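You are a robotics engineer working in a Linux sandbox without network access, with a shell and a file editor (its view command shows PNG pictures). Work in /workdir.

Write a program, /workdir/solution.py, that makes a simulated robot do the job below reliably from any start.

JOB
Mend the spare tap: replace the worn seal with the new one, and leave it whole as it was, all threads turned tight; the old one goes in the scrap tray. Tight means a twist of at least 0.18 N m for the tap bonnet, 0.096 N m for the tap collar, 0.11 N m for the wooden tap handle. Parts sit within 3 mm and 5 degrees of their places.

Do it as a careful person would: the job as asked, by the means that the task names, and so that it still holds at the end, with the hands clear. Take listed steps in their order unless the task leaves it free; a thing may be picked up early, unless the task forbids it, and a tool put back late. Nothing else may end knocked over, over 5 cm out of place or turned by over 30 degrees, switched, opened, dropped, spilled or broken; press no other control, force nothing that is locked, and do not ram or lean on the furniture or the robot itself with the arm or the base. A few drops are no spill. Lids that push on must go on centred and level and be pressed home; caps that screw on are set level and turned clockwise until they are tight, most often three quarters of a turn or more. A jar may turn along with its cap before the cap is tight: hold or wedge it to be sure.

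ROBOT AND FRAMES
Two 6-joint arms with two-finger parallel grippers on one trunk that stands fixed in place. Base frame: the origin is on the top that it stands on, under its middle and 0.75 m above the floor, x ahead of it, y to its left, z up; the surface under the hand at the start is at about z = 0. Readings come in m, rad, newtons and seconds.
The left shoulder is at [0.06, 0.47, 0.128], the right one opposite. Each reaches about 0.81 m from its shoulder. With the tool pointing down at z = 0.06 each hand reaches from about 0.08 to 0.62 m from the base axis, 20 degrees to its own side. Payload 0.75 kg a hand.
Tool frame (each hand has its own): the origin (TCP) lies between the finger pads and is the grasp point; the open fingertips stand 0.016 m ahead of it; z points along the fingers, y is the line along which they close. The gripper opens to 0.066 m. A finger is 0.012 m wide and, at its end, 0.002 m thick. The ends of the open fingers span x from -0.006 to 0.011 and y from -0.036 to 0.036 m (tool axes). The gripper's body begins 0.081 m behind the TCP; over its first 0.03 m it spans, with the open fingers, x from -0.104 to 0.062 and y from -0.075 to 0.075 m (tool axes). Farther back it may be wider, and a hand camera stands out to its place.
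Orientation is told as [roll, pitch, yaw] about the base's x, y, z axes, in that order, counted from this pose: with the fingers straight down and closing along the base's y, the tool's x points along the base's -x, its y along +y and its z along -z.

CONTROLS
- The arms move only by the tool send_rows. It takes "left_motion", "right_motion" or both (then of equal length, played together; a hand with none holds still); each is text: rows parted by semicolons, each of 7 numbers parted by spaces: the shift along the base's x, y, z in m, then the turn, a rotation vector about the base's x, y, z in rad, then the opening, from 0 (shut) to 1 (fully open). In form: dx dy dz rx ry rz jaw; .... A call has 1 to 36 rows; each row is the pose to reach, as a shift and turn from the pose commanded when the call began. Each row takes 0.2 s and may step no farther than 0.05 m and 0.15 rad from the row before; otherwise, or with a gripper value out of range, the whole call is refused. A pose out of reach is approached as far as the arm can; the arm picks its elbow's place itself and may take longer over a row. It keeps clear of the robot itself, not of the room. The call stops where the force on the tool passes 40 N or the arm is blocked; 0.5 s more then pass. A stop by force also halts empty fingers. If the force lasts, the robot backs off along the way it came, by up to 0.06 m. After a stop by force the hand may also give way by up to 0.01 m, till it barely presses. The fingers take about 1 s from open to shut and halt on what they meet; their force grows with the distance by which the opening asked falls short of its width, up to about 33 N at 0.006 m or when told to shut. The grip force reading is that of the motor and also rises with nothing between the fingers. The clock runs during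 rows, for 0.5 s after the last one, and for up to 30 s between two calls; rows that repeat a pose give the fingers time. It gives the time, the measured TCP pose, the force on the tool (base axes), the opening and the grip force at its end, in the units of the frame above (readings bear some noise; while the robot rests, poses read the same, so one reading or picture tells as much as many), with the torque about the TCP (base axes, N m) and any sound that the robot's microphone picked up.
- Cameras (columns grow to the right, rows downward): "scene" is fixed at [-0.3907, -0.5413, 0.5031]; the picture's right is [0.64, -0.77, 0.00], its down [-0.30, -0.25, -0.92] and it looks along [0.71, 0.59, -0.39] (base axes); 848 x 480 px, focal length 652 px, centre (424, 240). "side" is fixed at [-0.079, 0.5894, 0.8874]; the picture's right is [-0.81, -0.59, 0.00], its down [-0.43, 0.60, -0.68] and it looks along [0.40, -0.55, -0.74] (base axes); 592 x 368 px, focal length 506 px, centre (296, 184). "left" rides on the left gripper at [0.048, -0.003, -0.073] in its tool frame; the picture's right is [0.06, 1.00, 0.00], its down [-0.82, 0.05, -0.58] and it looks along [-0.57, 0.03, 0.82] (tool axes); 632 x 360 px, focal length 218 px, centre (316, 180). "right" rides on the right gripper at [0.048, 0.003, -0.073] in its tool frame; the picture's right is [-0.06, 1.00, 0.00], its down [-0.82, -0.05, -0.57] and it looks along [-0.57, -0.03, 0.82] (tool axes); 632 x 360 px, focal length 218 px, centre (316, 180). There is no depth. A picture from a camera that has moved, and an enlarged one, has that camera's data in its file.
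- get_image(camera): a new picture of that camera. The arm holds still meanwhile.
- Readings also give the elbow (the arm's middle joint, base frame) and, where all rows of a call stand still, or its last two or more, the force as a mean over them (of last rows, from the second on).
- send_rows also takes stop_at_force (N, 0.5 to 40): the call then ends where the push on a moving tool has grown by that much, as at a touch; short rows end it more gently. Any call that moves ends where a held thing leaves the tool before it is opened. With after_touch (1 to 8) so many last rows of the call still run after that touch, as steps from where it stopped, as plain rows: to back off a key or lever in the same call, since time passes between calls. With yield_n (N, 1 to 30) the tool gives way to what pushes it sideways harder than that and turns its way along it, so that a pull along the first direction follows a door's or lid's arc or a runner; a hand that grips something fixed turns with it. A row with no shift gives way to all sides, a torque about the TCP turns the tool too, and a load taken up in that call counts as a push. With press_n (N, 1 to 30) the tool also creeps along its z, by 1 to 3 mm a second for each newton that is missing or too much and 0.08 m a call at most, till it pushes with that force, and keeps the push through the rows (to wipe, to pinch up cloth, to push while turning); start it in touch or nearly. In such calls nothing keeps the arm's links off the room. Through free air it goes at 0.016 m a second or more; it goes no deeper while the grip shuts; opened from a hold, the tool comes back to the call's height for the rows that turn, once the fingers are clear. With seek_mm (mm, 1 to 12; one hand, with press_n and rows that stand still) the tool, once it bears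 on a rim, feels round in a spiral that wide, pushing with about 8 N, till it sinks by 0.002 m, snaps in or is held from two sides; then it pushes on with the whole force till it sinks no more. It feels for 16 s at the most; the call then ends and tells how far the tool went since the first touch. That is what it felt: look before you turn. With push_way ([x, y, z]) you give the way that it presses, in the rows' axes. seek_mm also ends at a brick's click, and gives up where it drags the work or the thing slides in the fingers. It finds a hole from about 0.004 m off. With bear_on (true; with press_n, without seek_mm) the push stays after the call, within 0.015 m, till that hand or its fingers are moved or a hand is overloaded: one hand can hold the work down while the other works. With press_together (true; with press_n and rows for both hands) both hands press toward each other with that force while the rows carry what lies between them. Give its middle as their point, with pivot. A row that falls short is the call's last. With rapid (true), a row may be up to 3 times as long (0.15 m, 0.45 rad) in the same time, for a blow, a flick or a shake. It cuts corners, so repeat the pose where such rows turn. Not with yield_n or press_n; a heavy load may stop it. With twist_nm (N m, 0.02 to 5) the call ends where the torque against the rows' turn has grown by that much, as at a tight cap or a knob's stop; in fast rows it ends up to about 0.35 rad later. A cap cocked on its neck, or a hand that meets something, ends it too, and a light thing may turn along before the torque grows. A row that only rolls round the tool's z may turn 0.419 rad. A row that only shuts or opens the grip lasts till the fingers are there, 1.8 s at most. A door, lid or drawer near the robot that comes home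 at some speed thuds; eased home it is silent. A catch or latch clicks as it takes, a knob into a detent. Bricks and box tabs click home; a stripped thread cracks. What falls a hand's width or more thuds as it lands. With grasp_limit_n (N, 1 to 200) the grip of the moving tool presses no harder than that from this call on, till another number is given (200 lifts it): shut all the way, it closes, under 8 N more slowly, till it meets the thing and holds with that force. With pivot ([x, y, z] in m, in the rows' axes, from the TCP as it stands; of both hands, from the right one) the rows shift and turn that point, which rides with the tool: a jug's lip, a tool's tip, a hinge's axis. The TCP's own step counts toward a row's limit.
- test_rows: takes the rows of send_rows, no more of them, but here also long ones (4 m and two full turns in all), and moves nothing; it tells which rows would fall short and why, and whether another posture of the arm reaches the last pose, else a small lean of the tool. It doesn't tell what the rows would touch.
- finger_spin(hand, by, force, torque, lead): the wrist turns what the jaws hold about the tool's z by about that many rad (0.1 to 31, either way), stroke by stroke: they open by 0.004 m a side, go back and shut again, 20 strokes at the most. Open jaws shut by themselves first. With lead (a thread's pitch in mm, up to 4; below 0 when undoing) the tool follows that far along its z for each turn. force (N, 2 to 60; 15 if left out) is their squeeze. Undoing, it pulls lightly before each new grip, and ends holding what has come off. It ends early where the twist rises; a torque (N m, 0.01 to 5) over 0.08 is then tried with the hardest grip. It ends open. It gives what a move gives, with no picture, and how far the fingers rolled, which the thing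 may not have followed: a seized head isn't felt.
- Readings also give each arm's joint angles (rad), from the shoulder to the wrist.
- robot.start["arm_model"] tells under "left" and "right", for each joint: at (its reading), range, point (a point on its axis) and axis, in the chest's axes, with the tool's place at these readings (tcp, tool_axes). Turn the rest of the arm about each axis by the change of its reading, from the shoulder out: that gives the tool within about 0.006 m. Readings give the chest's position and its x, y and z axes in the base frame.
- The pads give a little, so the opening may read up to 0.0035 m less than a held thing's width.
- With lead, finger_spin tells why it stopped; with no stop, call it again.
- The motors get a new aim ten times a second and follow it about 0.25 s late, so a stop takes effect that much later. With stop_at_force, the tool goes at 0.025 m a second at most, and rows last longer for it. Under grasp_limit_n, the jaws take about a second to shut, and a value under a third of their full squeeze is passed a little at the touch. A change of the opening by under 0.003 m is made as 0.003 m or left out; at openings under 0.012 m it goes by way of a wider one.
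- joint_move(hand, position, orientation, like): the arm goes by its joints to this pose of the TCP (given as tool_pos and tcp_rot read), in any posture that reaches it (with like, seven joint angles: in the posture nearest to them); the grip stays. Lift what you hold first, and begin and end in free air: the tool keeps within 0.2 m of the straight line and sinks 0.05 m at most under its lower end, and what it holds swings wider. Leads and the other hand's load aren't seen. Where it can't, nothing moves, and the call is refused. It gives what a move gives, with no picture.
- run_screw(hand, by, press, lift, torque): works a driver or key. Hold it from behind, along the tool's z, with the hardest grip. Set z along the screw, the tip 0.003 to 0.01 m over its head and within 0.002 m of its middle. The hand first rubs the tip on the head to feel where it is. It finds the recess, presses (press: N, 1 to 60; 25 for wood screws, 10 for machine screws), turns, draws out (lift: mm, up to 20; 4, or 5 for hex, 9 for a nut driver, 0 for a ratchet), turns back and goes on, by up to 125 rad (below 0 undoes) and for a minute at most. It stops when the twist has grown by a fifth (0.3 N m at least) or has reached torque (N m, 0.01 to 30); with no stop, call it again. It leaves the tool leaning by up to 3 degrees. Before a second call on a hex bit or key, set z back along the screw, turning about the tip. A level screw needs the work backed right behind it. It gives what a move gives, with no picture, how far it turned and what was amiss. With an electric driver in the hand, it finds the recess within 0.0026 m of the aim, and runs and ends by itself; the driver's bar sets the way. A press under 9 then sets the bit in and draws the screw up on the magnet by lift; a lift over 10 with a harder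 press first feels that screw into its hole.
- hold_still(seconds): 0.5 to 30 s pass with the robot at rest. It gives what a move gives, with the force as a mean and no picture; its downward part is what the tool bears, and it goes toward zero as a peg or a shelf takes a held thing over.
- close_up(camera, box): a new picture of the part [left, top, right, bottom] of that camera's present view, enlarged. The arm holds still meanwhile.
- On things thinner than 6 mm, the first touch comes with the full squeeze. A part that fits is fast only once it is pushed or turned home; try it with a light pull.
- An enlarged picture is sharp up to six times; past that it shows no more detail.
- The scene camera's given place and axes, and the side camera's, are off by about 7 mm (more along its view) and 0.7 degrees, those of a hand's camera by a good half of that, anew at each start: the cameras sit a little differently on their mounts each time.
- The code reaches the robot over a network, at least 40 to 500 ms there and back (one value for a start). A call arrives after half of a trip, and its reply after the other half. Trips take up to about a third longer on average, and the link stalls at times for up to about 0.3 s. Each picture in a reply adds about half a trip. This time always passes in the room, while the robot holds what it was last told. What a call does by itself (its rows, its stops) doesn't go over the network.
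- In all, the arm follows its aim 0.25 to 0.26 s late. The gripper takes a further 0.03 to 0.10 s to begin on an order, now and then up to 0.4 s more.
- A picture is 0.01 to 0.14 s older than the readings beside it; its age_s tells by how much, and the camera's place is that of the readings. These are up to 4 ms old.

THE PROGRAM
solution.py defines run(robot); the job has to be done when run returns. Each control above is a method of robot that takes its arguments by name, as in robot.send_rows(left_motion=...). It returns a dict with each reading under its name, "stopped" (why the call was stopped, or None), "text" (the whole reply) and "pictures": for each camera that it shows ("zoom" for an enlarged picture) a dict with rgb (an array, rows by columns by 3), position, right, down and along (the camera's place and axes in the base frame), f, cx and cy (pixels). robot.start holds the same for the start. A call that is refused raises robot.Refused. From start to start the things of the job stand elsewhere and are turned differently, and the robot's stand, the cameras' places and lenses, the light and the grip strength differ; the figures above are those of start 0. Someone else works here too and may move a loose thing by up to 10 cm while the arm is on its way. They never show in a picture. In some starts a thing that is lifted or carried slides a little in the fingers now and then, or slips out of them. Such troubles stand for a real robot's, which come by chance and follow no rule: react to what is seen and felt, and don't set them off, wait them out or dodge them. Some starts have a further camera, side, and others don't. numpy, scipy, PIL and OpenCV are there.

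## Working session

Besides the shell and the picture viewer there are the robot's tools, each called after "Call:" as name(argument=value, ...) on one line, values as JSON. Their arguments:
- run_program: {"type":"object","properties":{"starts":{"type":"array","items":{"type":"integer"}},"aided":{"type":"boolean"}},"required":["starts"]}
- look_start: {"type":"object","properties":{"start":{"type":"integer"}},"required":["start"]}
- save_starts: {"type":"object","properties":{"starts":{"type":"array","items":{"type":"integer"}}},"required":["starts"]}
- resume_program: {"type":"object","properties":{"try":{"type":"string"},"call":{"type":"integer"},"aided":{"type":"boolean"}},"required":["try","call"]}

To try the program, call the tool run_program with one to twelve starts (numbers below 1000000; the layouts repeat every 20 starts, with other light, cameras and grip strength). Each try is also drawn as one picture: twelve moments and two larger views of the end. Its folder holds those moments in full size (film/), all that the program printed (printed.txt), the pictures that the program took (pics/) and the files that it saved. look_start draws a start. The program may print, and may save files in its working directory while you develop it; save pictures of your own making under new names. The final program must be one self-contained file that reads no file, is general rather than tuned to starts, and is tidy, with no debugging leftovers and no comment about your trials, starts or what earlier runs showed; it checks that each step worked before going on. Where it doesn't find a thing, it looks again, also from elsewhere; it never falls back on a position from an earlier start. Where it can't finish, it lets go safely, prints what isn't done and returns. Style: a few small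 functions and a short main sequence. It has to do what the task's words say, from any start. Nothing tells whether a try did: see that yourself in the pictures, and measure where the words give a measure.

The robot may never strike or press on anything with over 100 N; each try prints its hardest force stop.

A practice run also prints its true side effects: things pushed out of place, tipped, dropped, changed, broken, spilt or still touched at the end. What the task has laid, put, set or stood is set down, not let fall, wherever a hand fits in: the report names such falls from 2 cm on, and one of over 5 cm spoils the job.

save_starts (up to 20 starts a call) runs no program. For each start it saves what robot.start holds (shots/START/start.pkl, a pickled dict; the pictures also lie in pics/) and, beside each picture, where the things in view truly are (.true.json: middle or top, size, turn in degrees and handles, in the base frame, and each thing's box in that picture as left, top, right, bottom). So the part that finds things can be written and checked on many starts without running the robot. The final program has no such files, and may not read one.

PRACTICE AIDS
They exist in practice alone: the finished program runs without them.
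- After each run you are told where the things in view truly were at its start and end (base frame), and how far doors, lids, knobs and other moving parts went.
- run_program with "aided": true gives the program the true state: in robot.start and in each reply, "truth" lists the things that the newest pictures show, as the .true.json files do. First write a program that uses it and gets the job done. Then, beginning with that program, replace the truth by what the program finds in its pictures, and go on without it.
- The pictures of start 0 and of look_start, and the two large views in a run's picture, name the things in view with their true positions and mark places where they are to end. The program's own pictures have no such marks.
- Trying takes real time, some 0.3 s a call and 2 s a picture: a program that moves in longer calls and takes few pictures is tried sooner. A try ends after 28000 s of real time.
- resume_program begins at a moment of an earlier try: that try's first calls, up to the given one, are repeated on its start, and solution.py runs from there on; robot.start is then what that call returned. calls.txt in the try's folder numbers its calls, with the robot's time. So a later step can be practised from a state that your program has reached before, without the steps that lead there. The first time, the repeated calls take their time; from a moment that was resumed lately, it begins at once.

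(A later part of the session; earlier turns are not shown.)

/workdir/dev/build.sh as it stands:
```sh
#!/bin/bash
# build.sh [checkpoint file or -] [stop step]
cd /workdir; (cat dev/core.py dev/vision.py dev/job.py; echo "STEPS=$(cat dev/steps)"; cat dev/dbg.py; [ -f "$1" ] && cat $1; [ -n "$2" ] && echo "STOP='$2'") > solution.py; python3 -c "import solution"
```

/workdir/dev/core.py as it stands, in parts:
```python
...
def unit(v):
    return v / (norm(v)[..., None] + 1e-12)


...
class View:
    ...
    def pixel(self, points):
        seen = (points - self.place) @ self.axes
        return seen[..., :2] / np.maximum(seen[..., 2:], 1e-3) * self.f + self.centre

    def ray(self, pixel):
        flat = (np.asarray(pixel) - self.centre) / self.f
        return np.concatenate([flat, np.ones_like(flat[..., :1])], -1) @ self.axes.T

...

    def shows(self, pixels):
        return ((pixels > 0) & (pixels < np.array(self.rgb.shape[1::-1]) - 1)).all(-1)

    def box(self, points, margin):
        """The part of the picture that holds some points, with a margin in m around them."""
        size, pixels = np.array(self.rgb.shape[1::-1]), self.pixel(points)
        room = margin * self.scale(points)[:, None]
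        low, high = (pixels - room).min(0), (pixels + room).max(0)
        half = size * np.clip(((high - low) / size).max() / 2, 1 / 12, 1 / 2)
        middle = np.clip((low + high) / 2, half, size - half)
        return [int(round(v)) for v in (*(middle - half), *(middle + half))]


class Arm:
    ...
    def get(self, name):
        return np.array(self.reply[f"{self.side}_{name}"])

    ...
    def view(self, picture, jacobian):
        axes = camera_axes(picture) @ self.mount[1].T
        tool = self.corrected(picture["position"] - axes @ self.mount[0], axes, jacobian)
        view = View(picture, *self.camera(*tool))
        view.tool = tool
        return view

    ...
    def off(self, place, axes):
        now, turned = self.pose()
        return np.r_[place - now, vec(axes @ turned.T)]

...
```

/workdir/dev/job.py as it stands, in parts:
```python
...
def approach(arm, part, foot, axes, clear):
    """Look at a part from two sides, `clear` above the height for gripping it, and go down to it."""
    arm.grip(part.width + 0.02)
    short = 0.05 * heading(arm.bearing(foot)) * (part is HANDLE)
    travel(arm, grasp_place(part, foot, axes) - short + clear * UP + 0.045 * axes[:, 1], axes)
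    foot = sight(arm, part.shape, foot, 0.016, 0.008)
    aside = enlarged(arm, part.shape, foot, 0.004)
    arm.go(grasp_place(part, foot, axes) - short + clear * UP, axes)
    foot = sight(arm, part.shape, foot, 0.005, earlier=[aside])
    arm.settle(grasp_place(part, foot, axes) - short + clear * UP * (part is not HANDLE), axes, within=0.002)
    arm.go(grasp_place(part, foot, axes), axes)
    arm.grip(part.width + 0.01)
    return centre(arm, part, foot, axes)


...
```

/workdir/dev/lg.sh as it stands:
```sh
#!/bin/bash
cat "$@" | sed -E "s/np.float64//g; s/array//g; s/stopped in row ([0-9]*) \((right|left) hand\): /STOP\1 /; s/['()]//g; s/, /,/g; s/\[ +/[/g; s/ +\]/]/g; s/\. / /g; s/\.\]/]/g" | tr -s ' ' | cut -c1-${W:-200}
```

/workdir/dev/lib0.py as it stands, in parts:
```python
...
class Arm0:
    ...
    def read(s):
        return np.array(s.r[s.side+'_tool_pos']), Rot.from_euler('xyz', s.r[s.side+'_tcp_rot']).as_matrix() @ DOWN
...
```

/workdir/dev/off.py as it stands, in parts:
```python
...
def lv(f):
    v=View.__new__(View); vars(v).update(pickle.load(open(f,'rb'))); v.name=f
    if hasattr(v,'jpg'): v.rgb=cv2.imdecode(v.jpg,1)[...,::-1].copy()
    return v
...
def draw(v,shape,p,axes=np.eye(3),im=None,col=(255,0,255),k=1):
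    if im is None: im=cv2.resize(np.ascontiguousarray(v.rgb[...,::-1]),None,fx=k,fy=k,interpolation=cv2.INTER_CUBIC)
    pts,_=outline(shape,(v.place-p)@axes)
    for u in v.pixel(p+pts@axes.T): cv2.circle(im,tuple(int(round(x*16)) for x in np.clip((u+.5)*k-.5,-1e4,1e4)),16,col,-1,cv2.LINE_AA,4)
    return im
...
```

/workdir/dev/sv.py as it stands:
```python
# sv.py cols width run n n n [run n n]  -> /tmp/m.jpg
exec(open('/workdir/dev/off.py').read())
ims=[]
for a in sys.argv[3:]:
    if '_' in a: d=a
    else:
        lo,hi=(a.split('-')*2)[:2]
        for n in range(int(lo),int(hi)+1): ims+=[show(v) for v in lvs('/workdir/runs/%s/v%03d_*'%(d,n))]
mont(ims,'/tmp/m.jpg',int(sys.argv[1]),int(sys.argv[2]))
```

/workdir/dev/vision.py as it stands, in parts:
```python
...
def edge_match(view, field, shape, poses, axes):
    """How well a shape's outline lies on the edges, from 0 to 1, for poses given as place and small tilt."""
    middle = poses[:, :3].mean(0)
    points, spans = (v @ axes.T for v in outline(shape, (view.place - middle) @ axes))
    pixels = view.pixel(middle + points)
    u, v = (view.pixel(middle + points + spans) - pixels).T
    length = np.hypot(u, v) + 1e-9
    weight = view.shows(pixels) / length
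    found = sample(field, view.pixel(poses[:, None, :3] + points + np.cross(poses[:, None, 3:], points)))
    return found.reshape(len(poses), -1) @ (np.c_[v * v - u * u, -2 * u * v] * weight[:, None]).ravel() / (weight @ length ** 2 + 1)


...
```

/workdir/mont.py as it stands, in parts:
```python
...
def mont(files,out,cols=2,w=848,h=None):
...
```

```bash
cd /workdir; sed -n '/slid True/,$p' runs/021_start0/log.txt | grep -v ' slide' | dev/lg.sh | sed 's/tilt \[[^]]*\] //; s/lead \[[^]]*\]//' | cut -c1-130; n=$(ls runs/021_start0/v*.pkl | wc -l); python3 dev/sv.py 3 632 021_start0 $((n-2))-$n
```

```text
 slid True
 fit v006 [215.5 -86.6 110.1] d [1.2 0.9 0.7] s 0.62 tool [3.7 0.1 19.8] 
 in hand [4.5 -0.1 19.2]
 spy v007 down stand [217,-89,76] -87.0/0 bonnet [217,-88,122] -111.0/0
 turned #613 p [215.6 -90.3 127.2] gap 0.0319 F [-1.1 0 4.9] T 0.06 q6 2.498  
 pull #614 p [215.6 -90.2 127.2] gap 0.0319 F [0.7 1.9 -6.8] T 0.06 q6 2.499  
 fit v008 [215.2 -86.8 108.8] d [-0.5 -0.3 0.2] s 0.61 tool [2.1 -0.4 19.8] 
 clasp #621 p [212.7 -88 128.3] gap 0.0315 F [-0.7 -0.3 -4.7] T 0.03 q6 -2.496  
 turned #622 p [215 -88.8 126.7] gap 0.0315 F [-3.1 -4.7 12.5] T 0.07 q6 2.492  
 fit v009 [215.3 -86.9 107.6] d [0 -0.1 0] s 0.63 tool [3.1 0.1 19.9] 
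 clasp #631 p [212.6 -88.2 127.6] gap 0.0315 F [-1.6 0.9 0.9] T 0.04 q6 -2.492  
 turned #632 p [214.8 -84.4 126.6] gap 0.0315 F [-2.1 -5.2 4.9] T 0.03 q6 -0.258  
 turned #633 p [216.4 -88.4 126] gap 0.0315 F [-1.1 -2.4 1.2] T 0.06 q6 1.986  
 turned #634 p [215.2 -89.3 125.6] gap 0.0315 F [-2.4 -3.7 6.1] T 0.05 q6 2.499  
 fit v010 [215.6 -86.7 106.3] d [0.3 0.2 -0.1] s 0.60 tool [2.1 0.7 20.8] 
 clasp #643 p [212.9 -88.1 127] gap 0.0315 F [-0.9 0 0] T 0.01 q6 -2.492  
 turned #644 p [214.7 -84.8 126.2] gap 0.0315 F [-4.9 -9.7 8.6] T 0.04 q6 -0.26  
 turned #645 p [216.9 -87.6 125.5] gap 0.0315 F [0.8 -0.3 1.5] T -0.15 q6 1.532  STOP30 the torque grew by the amount asked; the c
 tighten #646 p [216.9 -87.6 125.5] gap 0.0315 F [-0.4 -0.2 -0.5] T 0.03 q6 1.532  
 tighten #647 p [216.9 -87.6 125.5] gap 0.0315 F [-0.2 -0.7 0] T 0.2 q6 1.545  
 tighten #648 p [216.9 -87.7 125.5] gap 0.0315 F [0.2 0 0.2] T 0.21 q6 1.564  
 tighten #649 p [216.9 -87.7 125.5] gap 0.0315 F [-0.2 -2.9 0.2] T 0.28 q6 1.585  
 tighten #650 p [216.9 -87.8 125.5] gap 0.0315 F [-1 -2.7 0.2] T 0.33 q6 1.604  
 tighten #651 p [216.8 -87.8 125.5] gap 0.0315 F [0.2 -2.5 0] T 0.37 q6 1.625  
 fit v011 [214.8 -86.4 105.6] d [-0.9 0.1 0.3] s 0.57 tool [2.5 -0.1 19.9] 
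 seated [-0.9 0.1 0.3]
 truth stand [217,-89,76] -87.0/0 bonnet [217,-89,117] -130.0/0
== fetch_collar call 653 t 714.8
 fit v012 [379.7 -498.6 2.4] d [-0.9 1.7 3.1] s 0.72 tool [6.8 -43.7 60.4] 
 fit v014 [380.8 -500.4 -1.2] d [1.1 -1.8 -3.6] s 0.66 tool [1.8 -2.2 59.3] 
 fit v015 [380.7 -500.4 -0.9] d [-0.1 0 0.4] s 0.78 tool [2.9 0.4 17.4] 
 clasp #671 p [382.8 -500.9 16.1] gap 0.022 F [0.2 0.4 -0.4] T 0.01 q6 0.049  
 truth stand [217,-89,76] -87.0/0 collar [382,-504,21] 102.0/0
== put_on_collar call 677 t 737.0
 fit v016 [215.4 -86.5 -0.7] d [-0.3 -0 0] s 0.78 tool [24.7 -1.2 177] 
 fit v017 [215.5 -86.5 -0.7] d [0.1 0 0] s 0.76 tool [24.8 -1.1 176.9] 
 fit v018 [197.9 -99.3 159.3] d [0.1 -0.2 1.4] s 0.76 tool [2.5 0.2 17] 
 in hand [2.9 0.2 16.6]
 over #696 p [212.8 -88 170.1] gap 0.022 F [0.2 -0.2 -1.6] T -0.01 q6 -2.487  
 fit v019 [215.4 -86.4 153.2] d [0 -0.3 1.1] s 0.74 tool [2.3 0.3 17.3] 
 in hand [2.9 0.2 16.9]
 spy v020 over stand [217,-89,76] -87.0/0 collar [217,-88,160] -39.0/1
 slid True
 fit v021 [215.4 -86.6 137.3] d [0.1 -0.3 0.8] s 0.75 tool [2.4 0.3 17.4] 
 in hand [2.9 0.3 17.2]
 spy v022 down stand [217,-89,76] -87.0/0 collar [217,-89,144] -39.0/0
 turned #709 p [215.6 -89.4 152.5] gap 0.022 F [-1.8 -3.9 3.3] T 0.01 q6 2.482  
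 pull #710 p [215.6 -89.5 152.6] gap 0.022 F [-0.7 -1.2 -7.5] T 0.04 q6 2.487  
 fit v023 [215.6 -86.5 136.4] d [0.1 -0 0.3] s 0.80 tool [2.9 -0.1 16.9] 
 clasp #718 p [212.6 -88.1 153.3] gap 0.022 F [0.8 1.7 4.8] T 0.02 q6 -2.492  
 turned #719 p [215.4 -89.5 151.1] gap 0.022 F [-1.2 -1.8 3.5] T 0.01 q6 2.484  
 fit v024 [215.7 -86.6 135.4] d [0.1 -0.1 -0] s 0.80 tool [2.3 -0.4 18.7] 
 clasp #727 p [213.1 -88 154.7] gap 0.022 F [2.5 4.8 -1.3] T 0.02 q6 -2.477  
 turned #728 p [215 -85 153.6] gap 0.022 F [-1.7 -5.5 11.4] T 0.05 q6 -0.272  
 turned #729 p [216.4 -89.1 152.5] gap 0.022 F [-1.8 -3.2 10.4] T 0.04 q6 1.974  
 turned #730 p [215.2 -89.4 151.9] gap 0.022 F [-0.9 -1.7 6.8] T 0.01 q6 2.513  
 fit v025 [215.5 -86.5 134.5] d [-0.2 0 0.1] s 0.78 tool [2.2 -0.6 18.9] 
 clasp #742 p [212.5 -88.2 152] gap 0.022 F [2.2 5.8 -0.3] T -0.03 q6 -2.485  
 turned #743 p [215 -84.6 150.8] gap 0.022 F [-0.8 -4 9.1] T 0.01 q6 -0.279  
 turned #744 p [217.8 -86.7 150.1] gap 0.0224 F [-1 0.4 0.9] T -0.18 q6 1.079  STOP24 the torque grew by the amount asked; the com
 tighten #745 p [217.8 -86.7 150.1] gap 0.0224 F [-0.9 0.1 0] T 0.05 q6 1.079  
 tighten #746 p [217.8 -86.8 150.1] gap 0.0224 F [0.4 0 2.9] T 0.16 q6 1.098  
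 tighten #747 p [217.7 -86.9 150.1] gap 0.022 F [0.1 -1.2 0.1] T 0.14 q6 1.115  
 tighten #748 p [217.7 -86.9 150] gap 0.022 F [0.2 -0.8 3.5] T 0.17 q6 1.138  
 tighten #749 p [217.7 -87 150] gap 0.022 F [0.2 -0.7 4.5] T 0.17 q6 1.166  
 tighten #750 p [217.7 -87.1 150] gap 0.022 F [-0.2 -1.4 0.8] T 0.17 q6 1.19  
 tighten #751 p [217.7 -87.1 150] gap 0.022 F [-0.1 -1.5 1] T 0.24 q6 1.215  
 fit v026 [214.6 -86.5 133.3] d [-0.9 0 0] s 0.74 tool [2.2 -0.5 17] 
 seated [-0.9 0 0]
 truth stand [217,-88,76] -87.0/0 collar [217,-88,140] -35.0/0
== fetch_handle call 753 t 844.5
 fit v027 [522.2 -534.5 7.7] d [4.1 -14.6 9.3] s 0.30 tool [-51.1 -58.7 78.5] 
 fit v029 [522.5 -534.7 6.9] d [0.2 -0.2 -0.7] s 0.16 tool [-49.7 -1.9 75.8] 
 truth stand [217,-88,76] -87.0/0 handle [518,-523,47] -41.0/0
```

View /tmp/m.jpg

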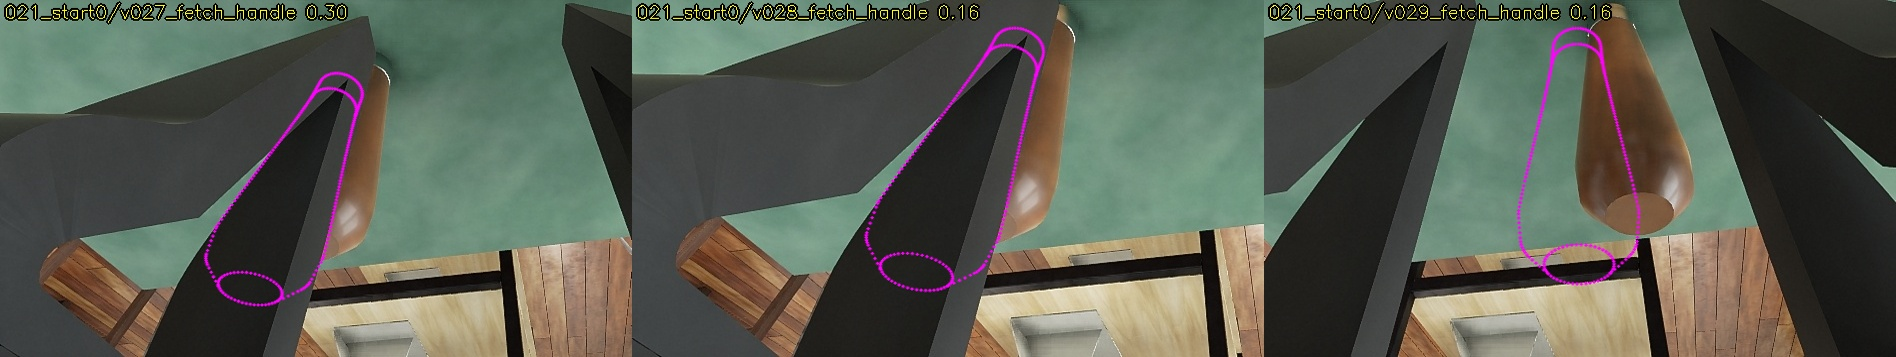

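```bash
cd /workdir; python3 - <<'E'
s=open('dev/core.py').read()
a=s.index("    def shows(self");b=s.index("    def box(self")
s=s[:a]+'''    def shows(self, points):
        """Which points lie in the picture and are not hidden by the fingers."""
        pixels, (place, axes) = self.pixel(points), self.tool
        eye, rays = (self.place - place) @ axes, (points - self.place) @ axes
        _, y, z = (eye + rays * eye[0] / np.maximum(-rays[:, :1], eye[0])).T
        hidden = (abs(y) > self.gap / 2) & (z < 0.035)
        return ((pixels > 0) & (pixels < np.array(self.rgb.shape[1::-1]) - 1)).all(-1) & ~hidden

'''+s[b:]
s=s.replace("        view.tool = tool\n","        view.tool, view.gap = tool, self.get(\"finger_gap\")\n")
open('dev/core.py','w').write(s)
s=open('dev/vision.py').read()
s=s.replace("view.shows(pixels) / length","view.shows(middle + points) / length")
open('dev/vision.py','w').write(s)
s=open('dev/job.py').read()
s=s.replace("+ 0.045 * axes[:, 1], axes)","+ 0.045 * axes[:, 1] * (not part.thread), axes)")
open('dev/job.py','w').write(s)
s=open('dev/off.py').read()
s=s.replace("    return v\n","    if not hasattr(v,'gap'): v.gap=.066\n    return v\n",1)
s=s.replace("    for u in v.pixel(p+pts@axes.T):","    pts=pts[v.shows(p+pts@axes.T)]\n    for u in v.pixel(p+pts@axes.T):")
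open('dev/off.py','w').write(s)
E
cat > /tmp/a.py <<'E'
exec(open('/workdir/dev/off.py').read())
ims=[]
for f,g in(('014_start0/v018_R',.066),('014_start0/v007_L',.066),('021_start0/v027_fetch_handle',.045),('018_start0/v028_put_on_seal',.0217)):
    v=lv('/workdir/runs/%s.pkl'%f);v.gap=g
    px=np.stack(np.meshgrid(np.arange(632),np.arange(360)),-1).reshape(-1,2)
    m=v.shows(v.place+v.ray(px)*.3).reshape(360,632);im=np.ascontiguousarray(v.rgb[...,::-1]);im[~m,2]=150;ims.append(im)
mont(ims,'/tmp/m.jpg',2,632)
E
python3 /tmp/a.py; dev/build.sh runs/021_start0/cp_*fetch_handle*
```

```text
(no output)
```

View /tmp/m.jpg

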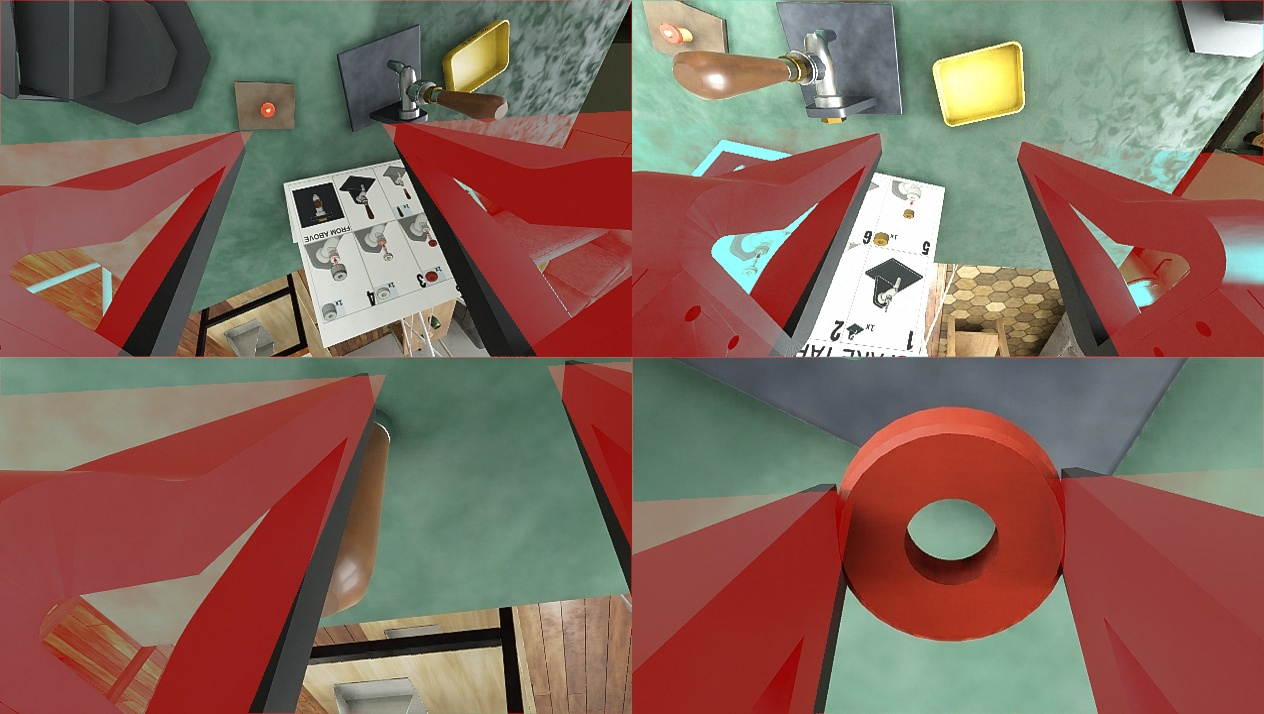

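Call:
resume_program(try="021_start0", call=753, aided=true)

```text
start 0: the program ran to its end; ended at 979 s after 103 calls; force stops 0; side effects: none; picture: runs/022_start0/film.png
truly, at the start (base frame, m): spare tap stand middle [0.217, -0.089, 0.076], turned -87.0 degrees; new seal middle [0.195, -0.315, 0.027], turned -108.0 degrees; tap bonnet middle [0.217, -0.089, 0.117], turned -87.0 degrees; tap collar middle [0.217, -0.089, 0.14], turned -87.0 degrees; wooden tap handle middle [0.217, -0.089, 0.193], turned -87.0 degrees; tap scrap top [0.232, 0.118, 0.004], turned -73.0 degrees; spare tap leaflet middle [0.49, -0.146, 0.133], turned -100.0 degrees; seal board middle [0.195, -0.315, 0.017], turned -108.0 degrees
truly, at the end (base frame, m): spare tap stand middle [0.217, -0.088, 0.076], turned -87.0 degrees; friction washer middle [0.217, -0.088, 0.121], turned 68.0 degrees; tap bonnet middle [0.217, -0.088, 0.117], turned -130.0 degrees; tap collar middle [0.217, -0.088, 0.14], turned -35.0 degrees; wooden tap handle middle [0.217, -0.088, 0.193], turned -176.0 degrees; worn seal middle [0.229, 0.119, 0.007], turned -73.0 degrees; tap scrap top [0.233, 0.118, 0.004], turned -73.0 degrees; seal board middle [0.196, -0.314, 0.017], turned -108.0 degrees; spare tap leaflet middle [0.49, -0.146, 0.133], turned -100.0 degrees; scrap tray middle [0.233, 0.118, 0.013], turned -73.0 degrees
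```

```bash
cd /workdir; ls; ls dev; wc -l dev/*.py
```

```text
dev
mont.py
pics
runs
shots
solution.py
start0
tools_starts.py
ba.py
ba2.py
ba3.py
build.sh
core.py
dbg.py
emb.sh
exp.py
job.py
lg.sh
lib0.py
off.py
old
res.py
steps
sv.py
vision.py
  108 dev/ba.py
   33 dev/ba2.py
   44 dev/ba3.py
  278 dev/core.py
   91 dev/dbg.py
   28 dev/exp.py
  322 dev/job.py
   23 dev/lib0.py
   34 dev/off.py
    8 dev/res.py
    9 dev/sv.py
   65 dev/vision.py
 1043 total
```

```bash
cd /workdir; cat dev/core.py
```

```text
import itertools
from dataclasses import dataclass

import cv2
import numpy as np
from scipy.optimize import least_squares
from scipy.spatial.transform import Rotation

UP = np.array([0., 0., 1.])
DOWN = np.diag([-1., 1., -1.])
SPAN = 0.066
TIP = 0.016
JOINTS = [0, 1, 3, 4, 5, 6]
LEAN = 0.014
GAIN, EXTRA = 0.8, 0.8
LAG = np.array([1.5, 11.5, 6.0]) / 1000


class Trouble(Exception):
    """A step did not work."""


def rot(vector):
    return Rotation.from_rotvec(vector).as_matrix()


def vec(matrix):
    return Rotation.from_matrix(matrix).as_rotvec()


def norm(v):
    return np.linalg.norm(v, axis=-1)


def unit(v):
    return v / (norm(v)[..., None] + 1e-12)


def at(place, z):
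    return np.array([place[0], place[1], z])


def heading(angle):
    return np.stack([np.cos(angle), np.sin(angle), 0 * angle], -1)


def upright(yaw):
    return rot(yaw * UP) @ DOWN


def camera_axes(picture):
    return Rotation.from_matrix(np.array([picture[k] for k in ("right", "down", "along")]).T).as_matrix()


class View:
    def __init__(self, picture, place=None, axes=None):
        self.rgb, self.f = picture["rgb"], picture["f"]
        self.centre = np.array([picture["cx"], picture["cy"]]) - 0.5
        self.place = np.array(picture["position"]) if place is None else place
        self.axes = camera_axes(picture) if axes is None else axes

    def pixel(self, points):
        seen = (points - self.place) @ self.axes
        return seen[..., :2] / np.maximum(seen[..., 2:], 1e-3) * self.f + self.centre

    def ray(self, pixel):
        flat = (np.asarray(pixel) - self.centre) / self.f
        return np.concatenate([flat, np.ones_like(flat[..., :1])], -1) @ self.axes.T

    def on_level(self, pixel, z):
        ray = self.ray(pixel)
        return self.place + ray * (z - self.place[2]) / np.minimum(ray[..., 2:], -1e-3)

    def scale(self, point):
        return self.f / ((point - self.place) @ self.axes[:, 2])

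    def shows(self, points):
        """Which points lie in the picture and are not hidden by the fingers."""
        pixels, (place, axes) = self.pixel(points), self.tool
        eye, rays = (self.place - place) @ axes, (points - self.place) @ axes
        _, y, z = (eye + rays * eye[0] / np.maximum(-rays[:, :1], eye[0])).T
        hidden = (abs(y) > self.gap / 2) & (z < 0.035)
        return ((pixels > 0) & (pixels < np.array(self.rgb.shape[1::-1]) - 1)).all(-1) & ~hidden

    def box(self, points, margin):
        """The part of the picture that holds some points, with a margin in m around them."""
        size, pixels = np.array(self.rgb.shape[1::-1]), self.pixel(points)
        room = margin * self.scale(points)[:, None]
        low, high = (pixels - room).min(0), (pixels + room).max(0)
        half = size * np.clip(((high - low) / size).max() / 2, 1 / 12, 1 / 2)
        middle = np.clip((low + high) / 2, half, size - half)
        return [int(round(v)) for v in (*(middle - half), *(middle + half))]


class Arm:
    def __init__(self, robot, side):
        self.robot, self.side, self.reply = robot, side, robot.start
        self.model = robot.start["arm_model"][side]
        self.chest = np.array(robot.start["chest position"])
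        self.shoulder = self.chest + self.model["point"][1]
        self.errors = np.zeros(13)
        self.lead = np.zeros(3)
        self.stopped = ''
        self.sign = 1 if side == 'right' else -1
        self.jaw = 1.0
        self.aim = -UP
        self.picture = robot.start["pictures"][side]
        place, axes = self.reading()
        self.mount = axes.T @ (self.picture["position"] - place), axes.T @ camera_axes(self.picture)

    def get(self, name):
        return np.array(self.reply[f"{self.side}_{name}"])

    def reading(self):
        return self.get("tool_pos"), Rotation.from_euler("xyz", self.get("tcp_rot")).as_matrix() @ DOWN

    def jacobian(self):
        turn, shift, columns = np.eye(3), np.zeros(3), []
        change = self.get("joint angles") - self.model["at"]
        for k in JOINTS:
            axis, point = np.array(self.model["axis"][k]), self.chest + self.model["point"][k]
            columns.append([*np.cross(turn @ axis, self.get("tool_pos") - turn @ point - shift), *turn @ axis])
            step = rot(axis * change[k])
            turn, shift = turn @ step, shift + turn @ (point - step @ point)
        return np.array(columns).T

    def corrected(self, place, axes, jacobian):
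        sag = np.cross(UP, axes[:, 2]) @ jacobian[3:] * [0, 0, 0, 1, 1, 0]
        twist = jacobian @ (self.errors[:6] + self.errors[12] * sag)
        return place + twist[:3], rot(twist[3:]) @ axes

    def pose(self):
        return self.corrected(*self.reading(), self.jacobian())

    def camera(self, place, axes):
        return place + axes @ (self.mount[0] + self.errors[6:9]), axes @ self.mount[1] @ rot(self.errors[9:12])

    def view(self, picture, jacobian):
        axes = camera_axes(picture) @ self.mount[1].T
        tool = self.corrected(picture["position"] - axes @ self.mount[0], axes, jacobian)
        view = View(picture, *self.camera(*tool))
        view.tool, view.gap = tool, self.get("finger_gap")
        return view

    def look(self, points=None, margin=0.0):
        if points is None:
            picture = self.picture = self.robot.get_image(camera=self.side)["pictures"][self.side]
        else:
            box = View(self.picture, *self.camera(*self.pose())).box(points, margin)
            picture = self.robot.close_up(camera=self.side, box=box)["pictures"]["zoom"]
        return self.view(picture, self.jacobian())

    def send(self, rows, **options):
        """Play rows of shift and turn, and keep track of the commanded pose."""
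        place, angles = self.get("tool_pos"), self.get("joint angles")
        text = "; ".join(" ".join(f"{v:.5f}" for v in (*row, self.jaw)) for row in rows)
        self.reply = self.robot.send_rows(**{self.side + "_motion": text}, **options)
        self.stopped = self.reply["stopped"] or ""
        self.aim = self.reading()[1][:, 2] if "measured one" in self.stopped else rot(rows[-1][3:]) @ self.aim
        moved = (self.get("joint angles") - angles)[JOINTS[:3]]
        lead = self.lead + self.joint_steps(place + rows[-1][:3] - self.get("tool_pos"))
        sliding = np.clip(np.minimum(abs(moved), np.sign(moved) * (lead - self.lead + moved)) / 0.015, 0, 1)
        lead += sliding * (np.sign(moved) * LAG - lead)
        if "press_n" in options:
            lead = LAG * np.clip(moved / 0.01, -1, 1)
        self.lead = np.zeros(3) if self.stopped else np.clip(lead, -LAG - 0.01, LAG + 0.01)

    def grip(self, gap, **options):
        self.jaw = gap / SPAN
        self.send([np.zeros(6)], **options)

    def wrist(self):
        return self.get("joint angles")[6]

    def roll(self, to, rise=0.0, pace=0.41, about=0.0, wait=0, **options):
        """Roll the wrist to an angle, round a line that lies `about` off the TCP along the tool's x."""
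        angle, offset = to - self.wrist(), about * self.pose()[1][:, 0]
        shares = np.r_[[0] * wait, np.linspace(0, 1, int(abs(angle) / pace) + 2)[1:]]
        self.send([np.r_[s * rise * UP + offset - rot(s * angle * self.aim) @ offset, s * angle * self.aim]
                   for s in shares], **options)

    def joint_steps(self, shift):
        return np.linalg.lstsq(self.jacobian()[:3, :3], shift, rcond=0.02)[0]

    def shift(self, shift, turn=(0, 0, 0), pace=0.03, **options):
        twist = np.r_[shift, turn]
        count = int(max(norm(twist[:3]) / pace, norm(twist[3:]) / 0.14)) + 1
        self.send([twist * (k + 1) / count for k in range(count)], **options)

    def off(self, place, axes):
        now, turned = self.pose()
        return np.r_[place - now, vec(axes @ turned.T)]

    def go(self, place, axes, **options):
        self.shift(*np.split(self.off(place, axes), 2), **options)

    def nudge(self, twist, lean=LEAN, **options):
        """A small step. The shoulder sticks most, so it rests where a slight lean of the hand does as well."""
        jacobian, weights = self.jacobian(), np.array([1, 1, 1, 0.01, 0.01, 0.01])
        steps = np.linalg.lstsq(jacobian * weights[:, None] * [1, 0, 1, 1, 1, 1], twist * weights, rcond=1e-4)[0]
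        if norm((jacobian @ steps - twist)[3:5]) > lean:
            steps = np.linalg.lstsq(jacobian, twist, rcond=0.01)[0]
        way, share = np.sign(steps[:3]), np.minimum(abs(steps[:3]) / 0.003, 1)
        extra = way * np.maximum(LAG - way * self.lead, 0) * share - self.lead * (share < 0.01)
        steps = GAIN * steps + EXTRA * np.r_[extra, 0, 0, 0]
        self.shift(*np.split(jacobian @ steps, 2), pace=0.01, **options)

    def relax(self):
        """Bring the command to where the arm is, so that it pushes on nothing."""
        self.shift(*np.split(-self.jacobian()[:, :3] @ self.lead, 2))

    def settle(self, place, axes, within=0.0007, tries=8):
        for _ in range(tries):
            twist = self.off(place, axes)
            if norm(twist[:3] * [1, 1, 0.6]) < within and norm(twist[3:5]) < 1.3 * LEAN:
                return True
            self.nudge(twist)
        return False

    def bearing(self, place):
        return np.arctan2(place[1] - self.shoulder[1], place[0] - self.shoulder[0])


def features(view):
    mask = np.full(view.rgb.shape[:2], 255, np.uint8)
    cv2.fillPoly(mask, np.array([[[0, 165], [275, 110], [200, 360], [0, 360]],
                                 [[632, 155], [365, 108], [440, 360], [632, 360]]]), 0)
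    sift = cv2.SIFT_create(1200, contrastThreshold=0.01, enable_precise_upscale=True)
    points, marks = sift.detectAndCompute(cv2.cvtColor(view.rgb, cv2.COLOR_RGB2GRAY), mask)
    flat = (np.array([p.pt for p in points]) - view.centre) / view.f
    return np.c_[flat, np.ones(len(flat))], np.sqrt(marks / marks.sum(1, keepdims=True))


def pair_up(views):
    found, pairs = [features(view) for view in views], []
    for i, j in itertools.combinations(range(len(views)), 2):
        near = cv2.BFMatcher().knnMatch(found[i][1], found[j][1], k=2)
        good = np.array([(a.queryIdx, a.trainIdx) for a, b in near if a.distance < 0.7 * b.distance])
        if len(good) >= 20:
            a, b = found[i][0][good[:, 0]], found[j][0][good[:, 1]]
            _, kept = cv2.findEssentialMat(a[:, :2], b[:, :2], np.eye(3), cv2.USAC_MAGSAC, 0.999, 1 / views[i].f)
            if kept is not None and kept.sum() >= 15:
                pairs.append((i, j, a[kept.ravel() > 0], b[kept.ravel() > 0]))
    return pairs


def ray_gaps(first, second, a, b):
    a, b, base = a @ first.axes.T, b @ second.axes.T, second.place - first.place
    slopes = np.c_[(np.cross(b, base) @ first.axes)[:, :2], (np.cross(base, a) @ second.axes)[:, :2]]
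    return first.f * (np.cross(a, b) @ base) / norm(slopes)


SURVEY = [(0.75, 0.36, 0.32, 0.0, 0.0, 0.0), (0.40, 0.30, 0.33, 0.45, -0.25, 0.3), (0.55, 0.18, 0.31, 0.1, -0.45, -0.6),
          (1.10, 0.18, 0.34, 0.3, 0.0, -0.2), (1.40, 0.30, 0.31, -0.3, -0.3, 0.2), (1.35, 0.46, 0.32, 0.3, -0.4, -0.7),
          (1.15, 0.43, 0.30, 0.0, 0.1, 0.0), (1.05, 0.52, 0.33, 0.5, -0.1, 0.3), (1.05, 0.34, 0.31, -0.2, -0.45, 1.1),
          (0.80, 0.24, 0.30, -0.15, 0.2, 0.7), (0.50, 0.22, 0.36, 0.2, -0.3, 1.2), (0.55, 0.38, 0.32, 0.15, -0.1, 1.6),
          (0.80, 0.32, 0.31, 0.4, 0.25, 0.6), (0.95, 0.27, 0.31, 0.0, 0.0, 0.2)]
SPREAD = np.array([1e-4, .02, .02, .03, .03, .05, .005, .005, .005, .005, .005, .005, .005])


def calibrate(arm):
    shots = []
    for bearing, reach, z, roll, pitch, yaw in SURVEY:
        arm.go(at(arm.shoulder + reach * heading(arm.sign * bearing), z),
               rot([arm.sign * roll, pitch, 0]) @ upright(arm.sign * yaw))
        arm.look()
        shots.append((arm.picture, arm.jacobian()))
    pairs = pair_up([arm.view(*shot) for shot in shots])

    def misfit(scaled):
        arm.errors = scaled * SPREAD
        views = [arm.view(*shot) for shot in shots]
        gaps = np.concatenate([ray_gaps(views[i], views[j], a, b) for i, j, a, b in pairs]) / 0.4
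        return np.r_[np.sign(gaps) * np.sqrt(np.log1p(gaps ** 2)), scaled]

    result = least_squares(misfit, np.zeros(13))
    arm.errors = result.x * SPREAD
    return [arm.view(*shot) for shot in shots]
```

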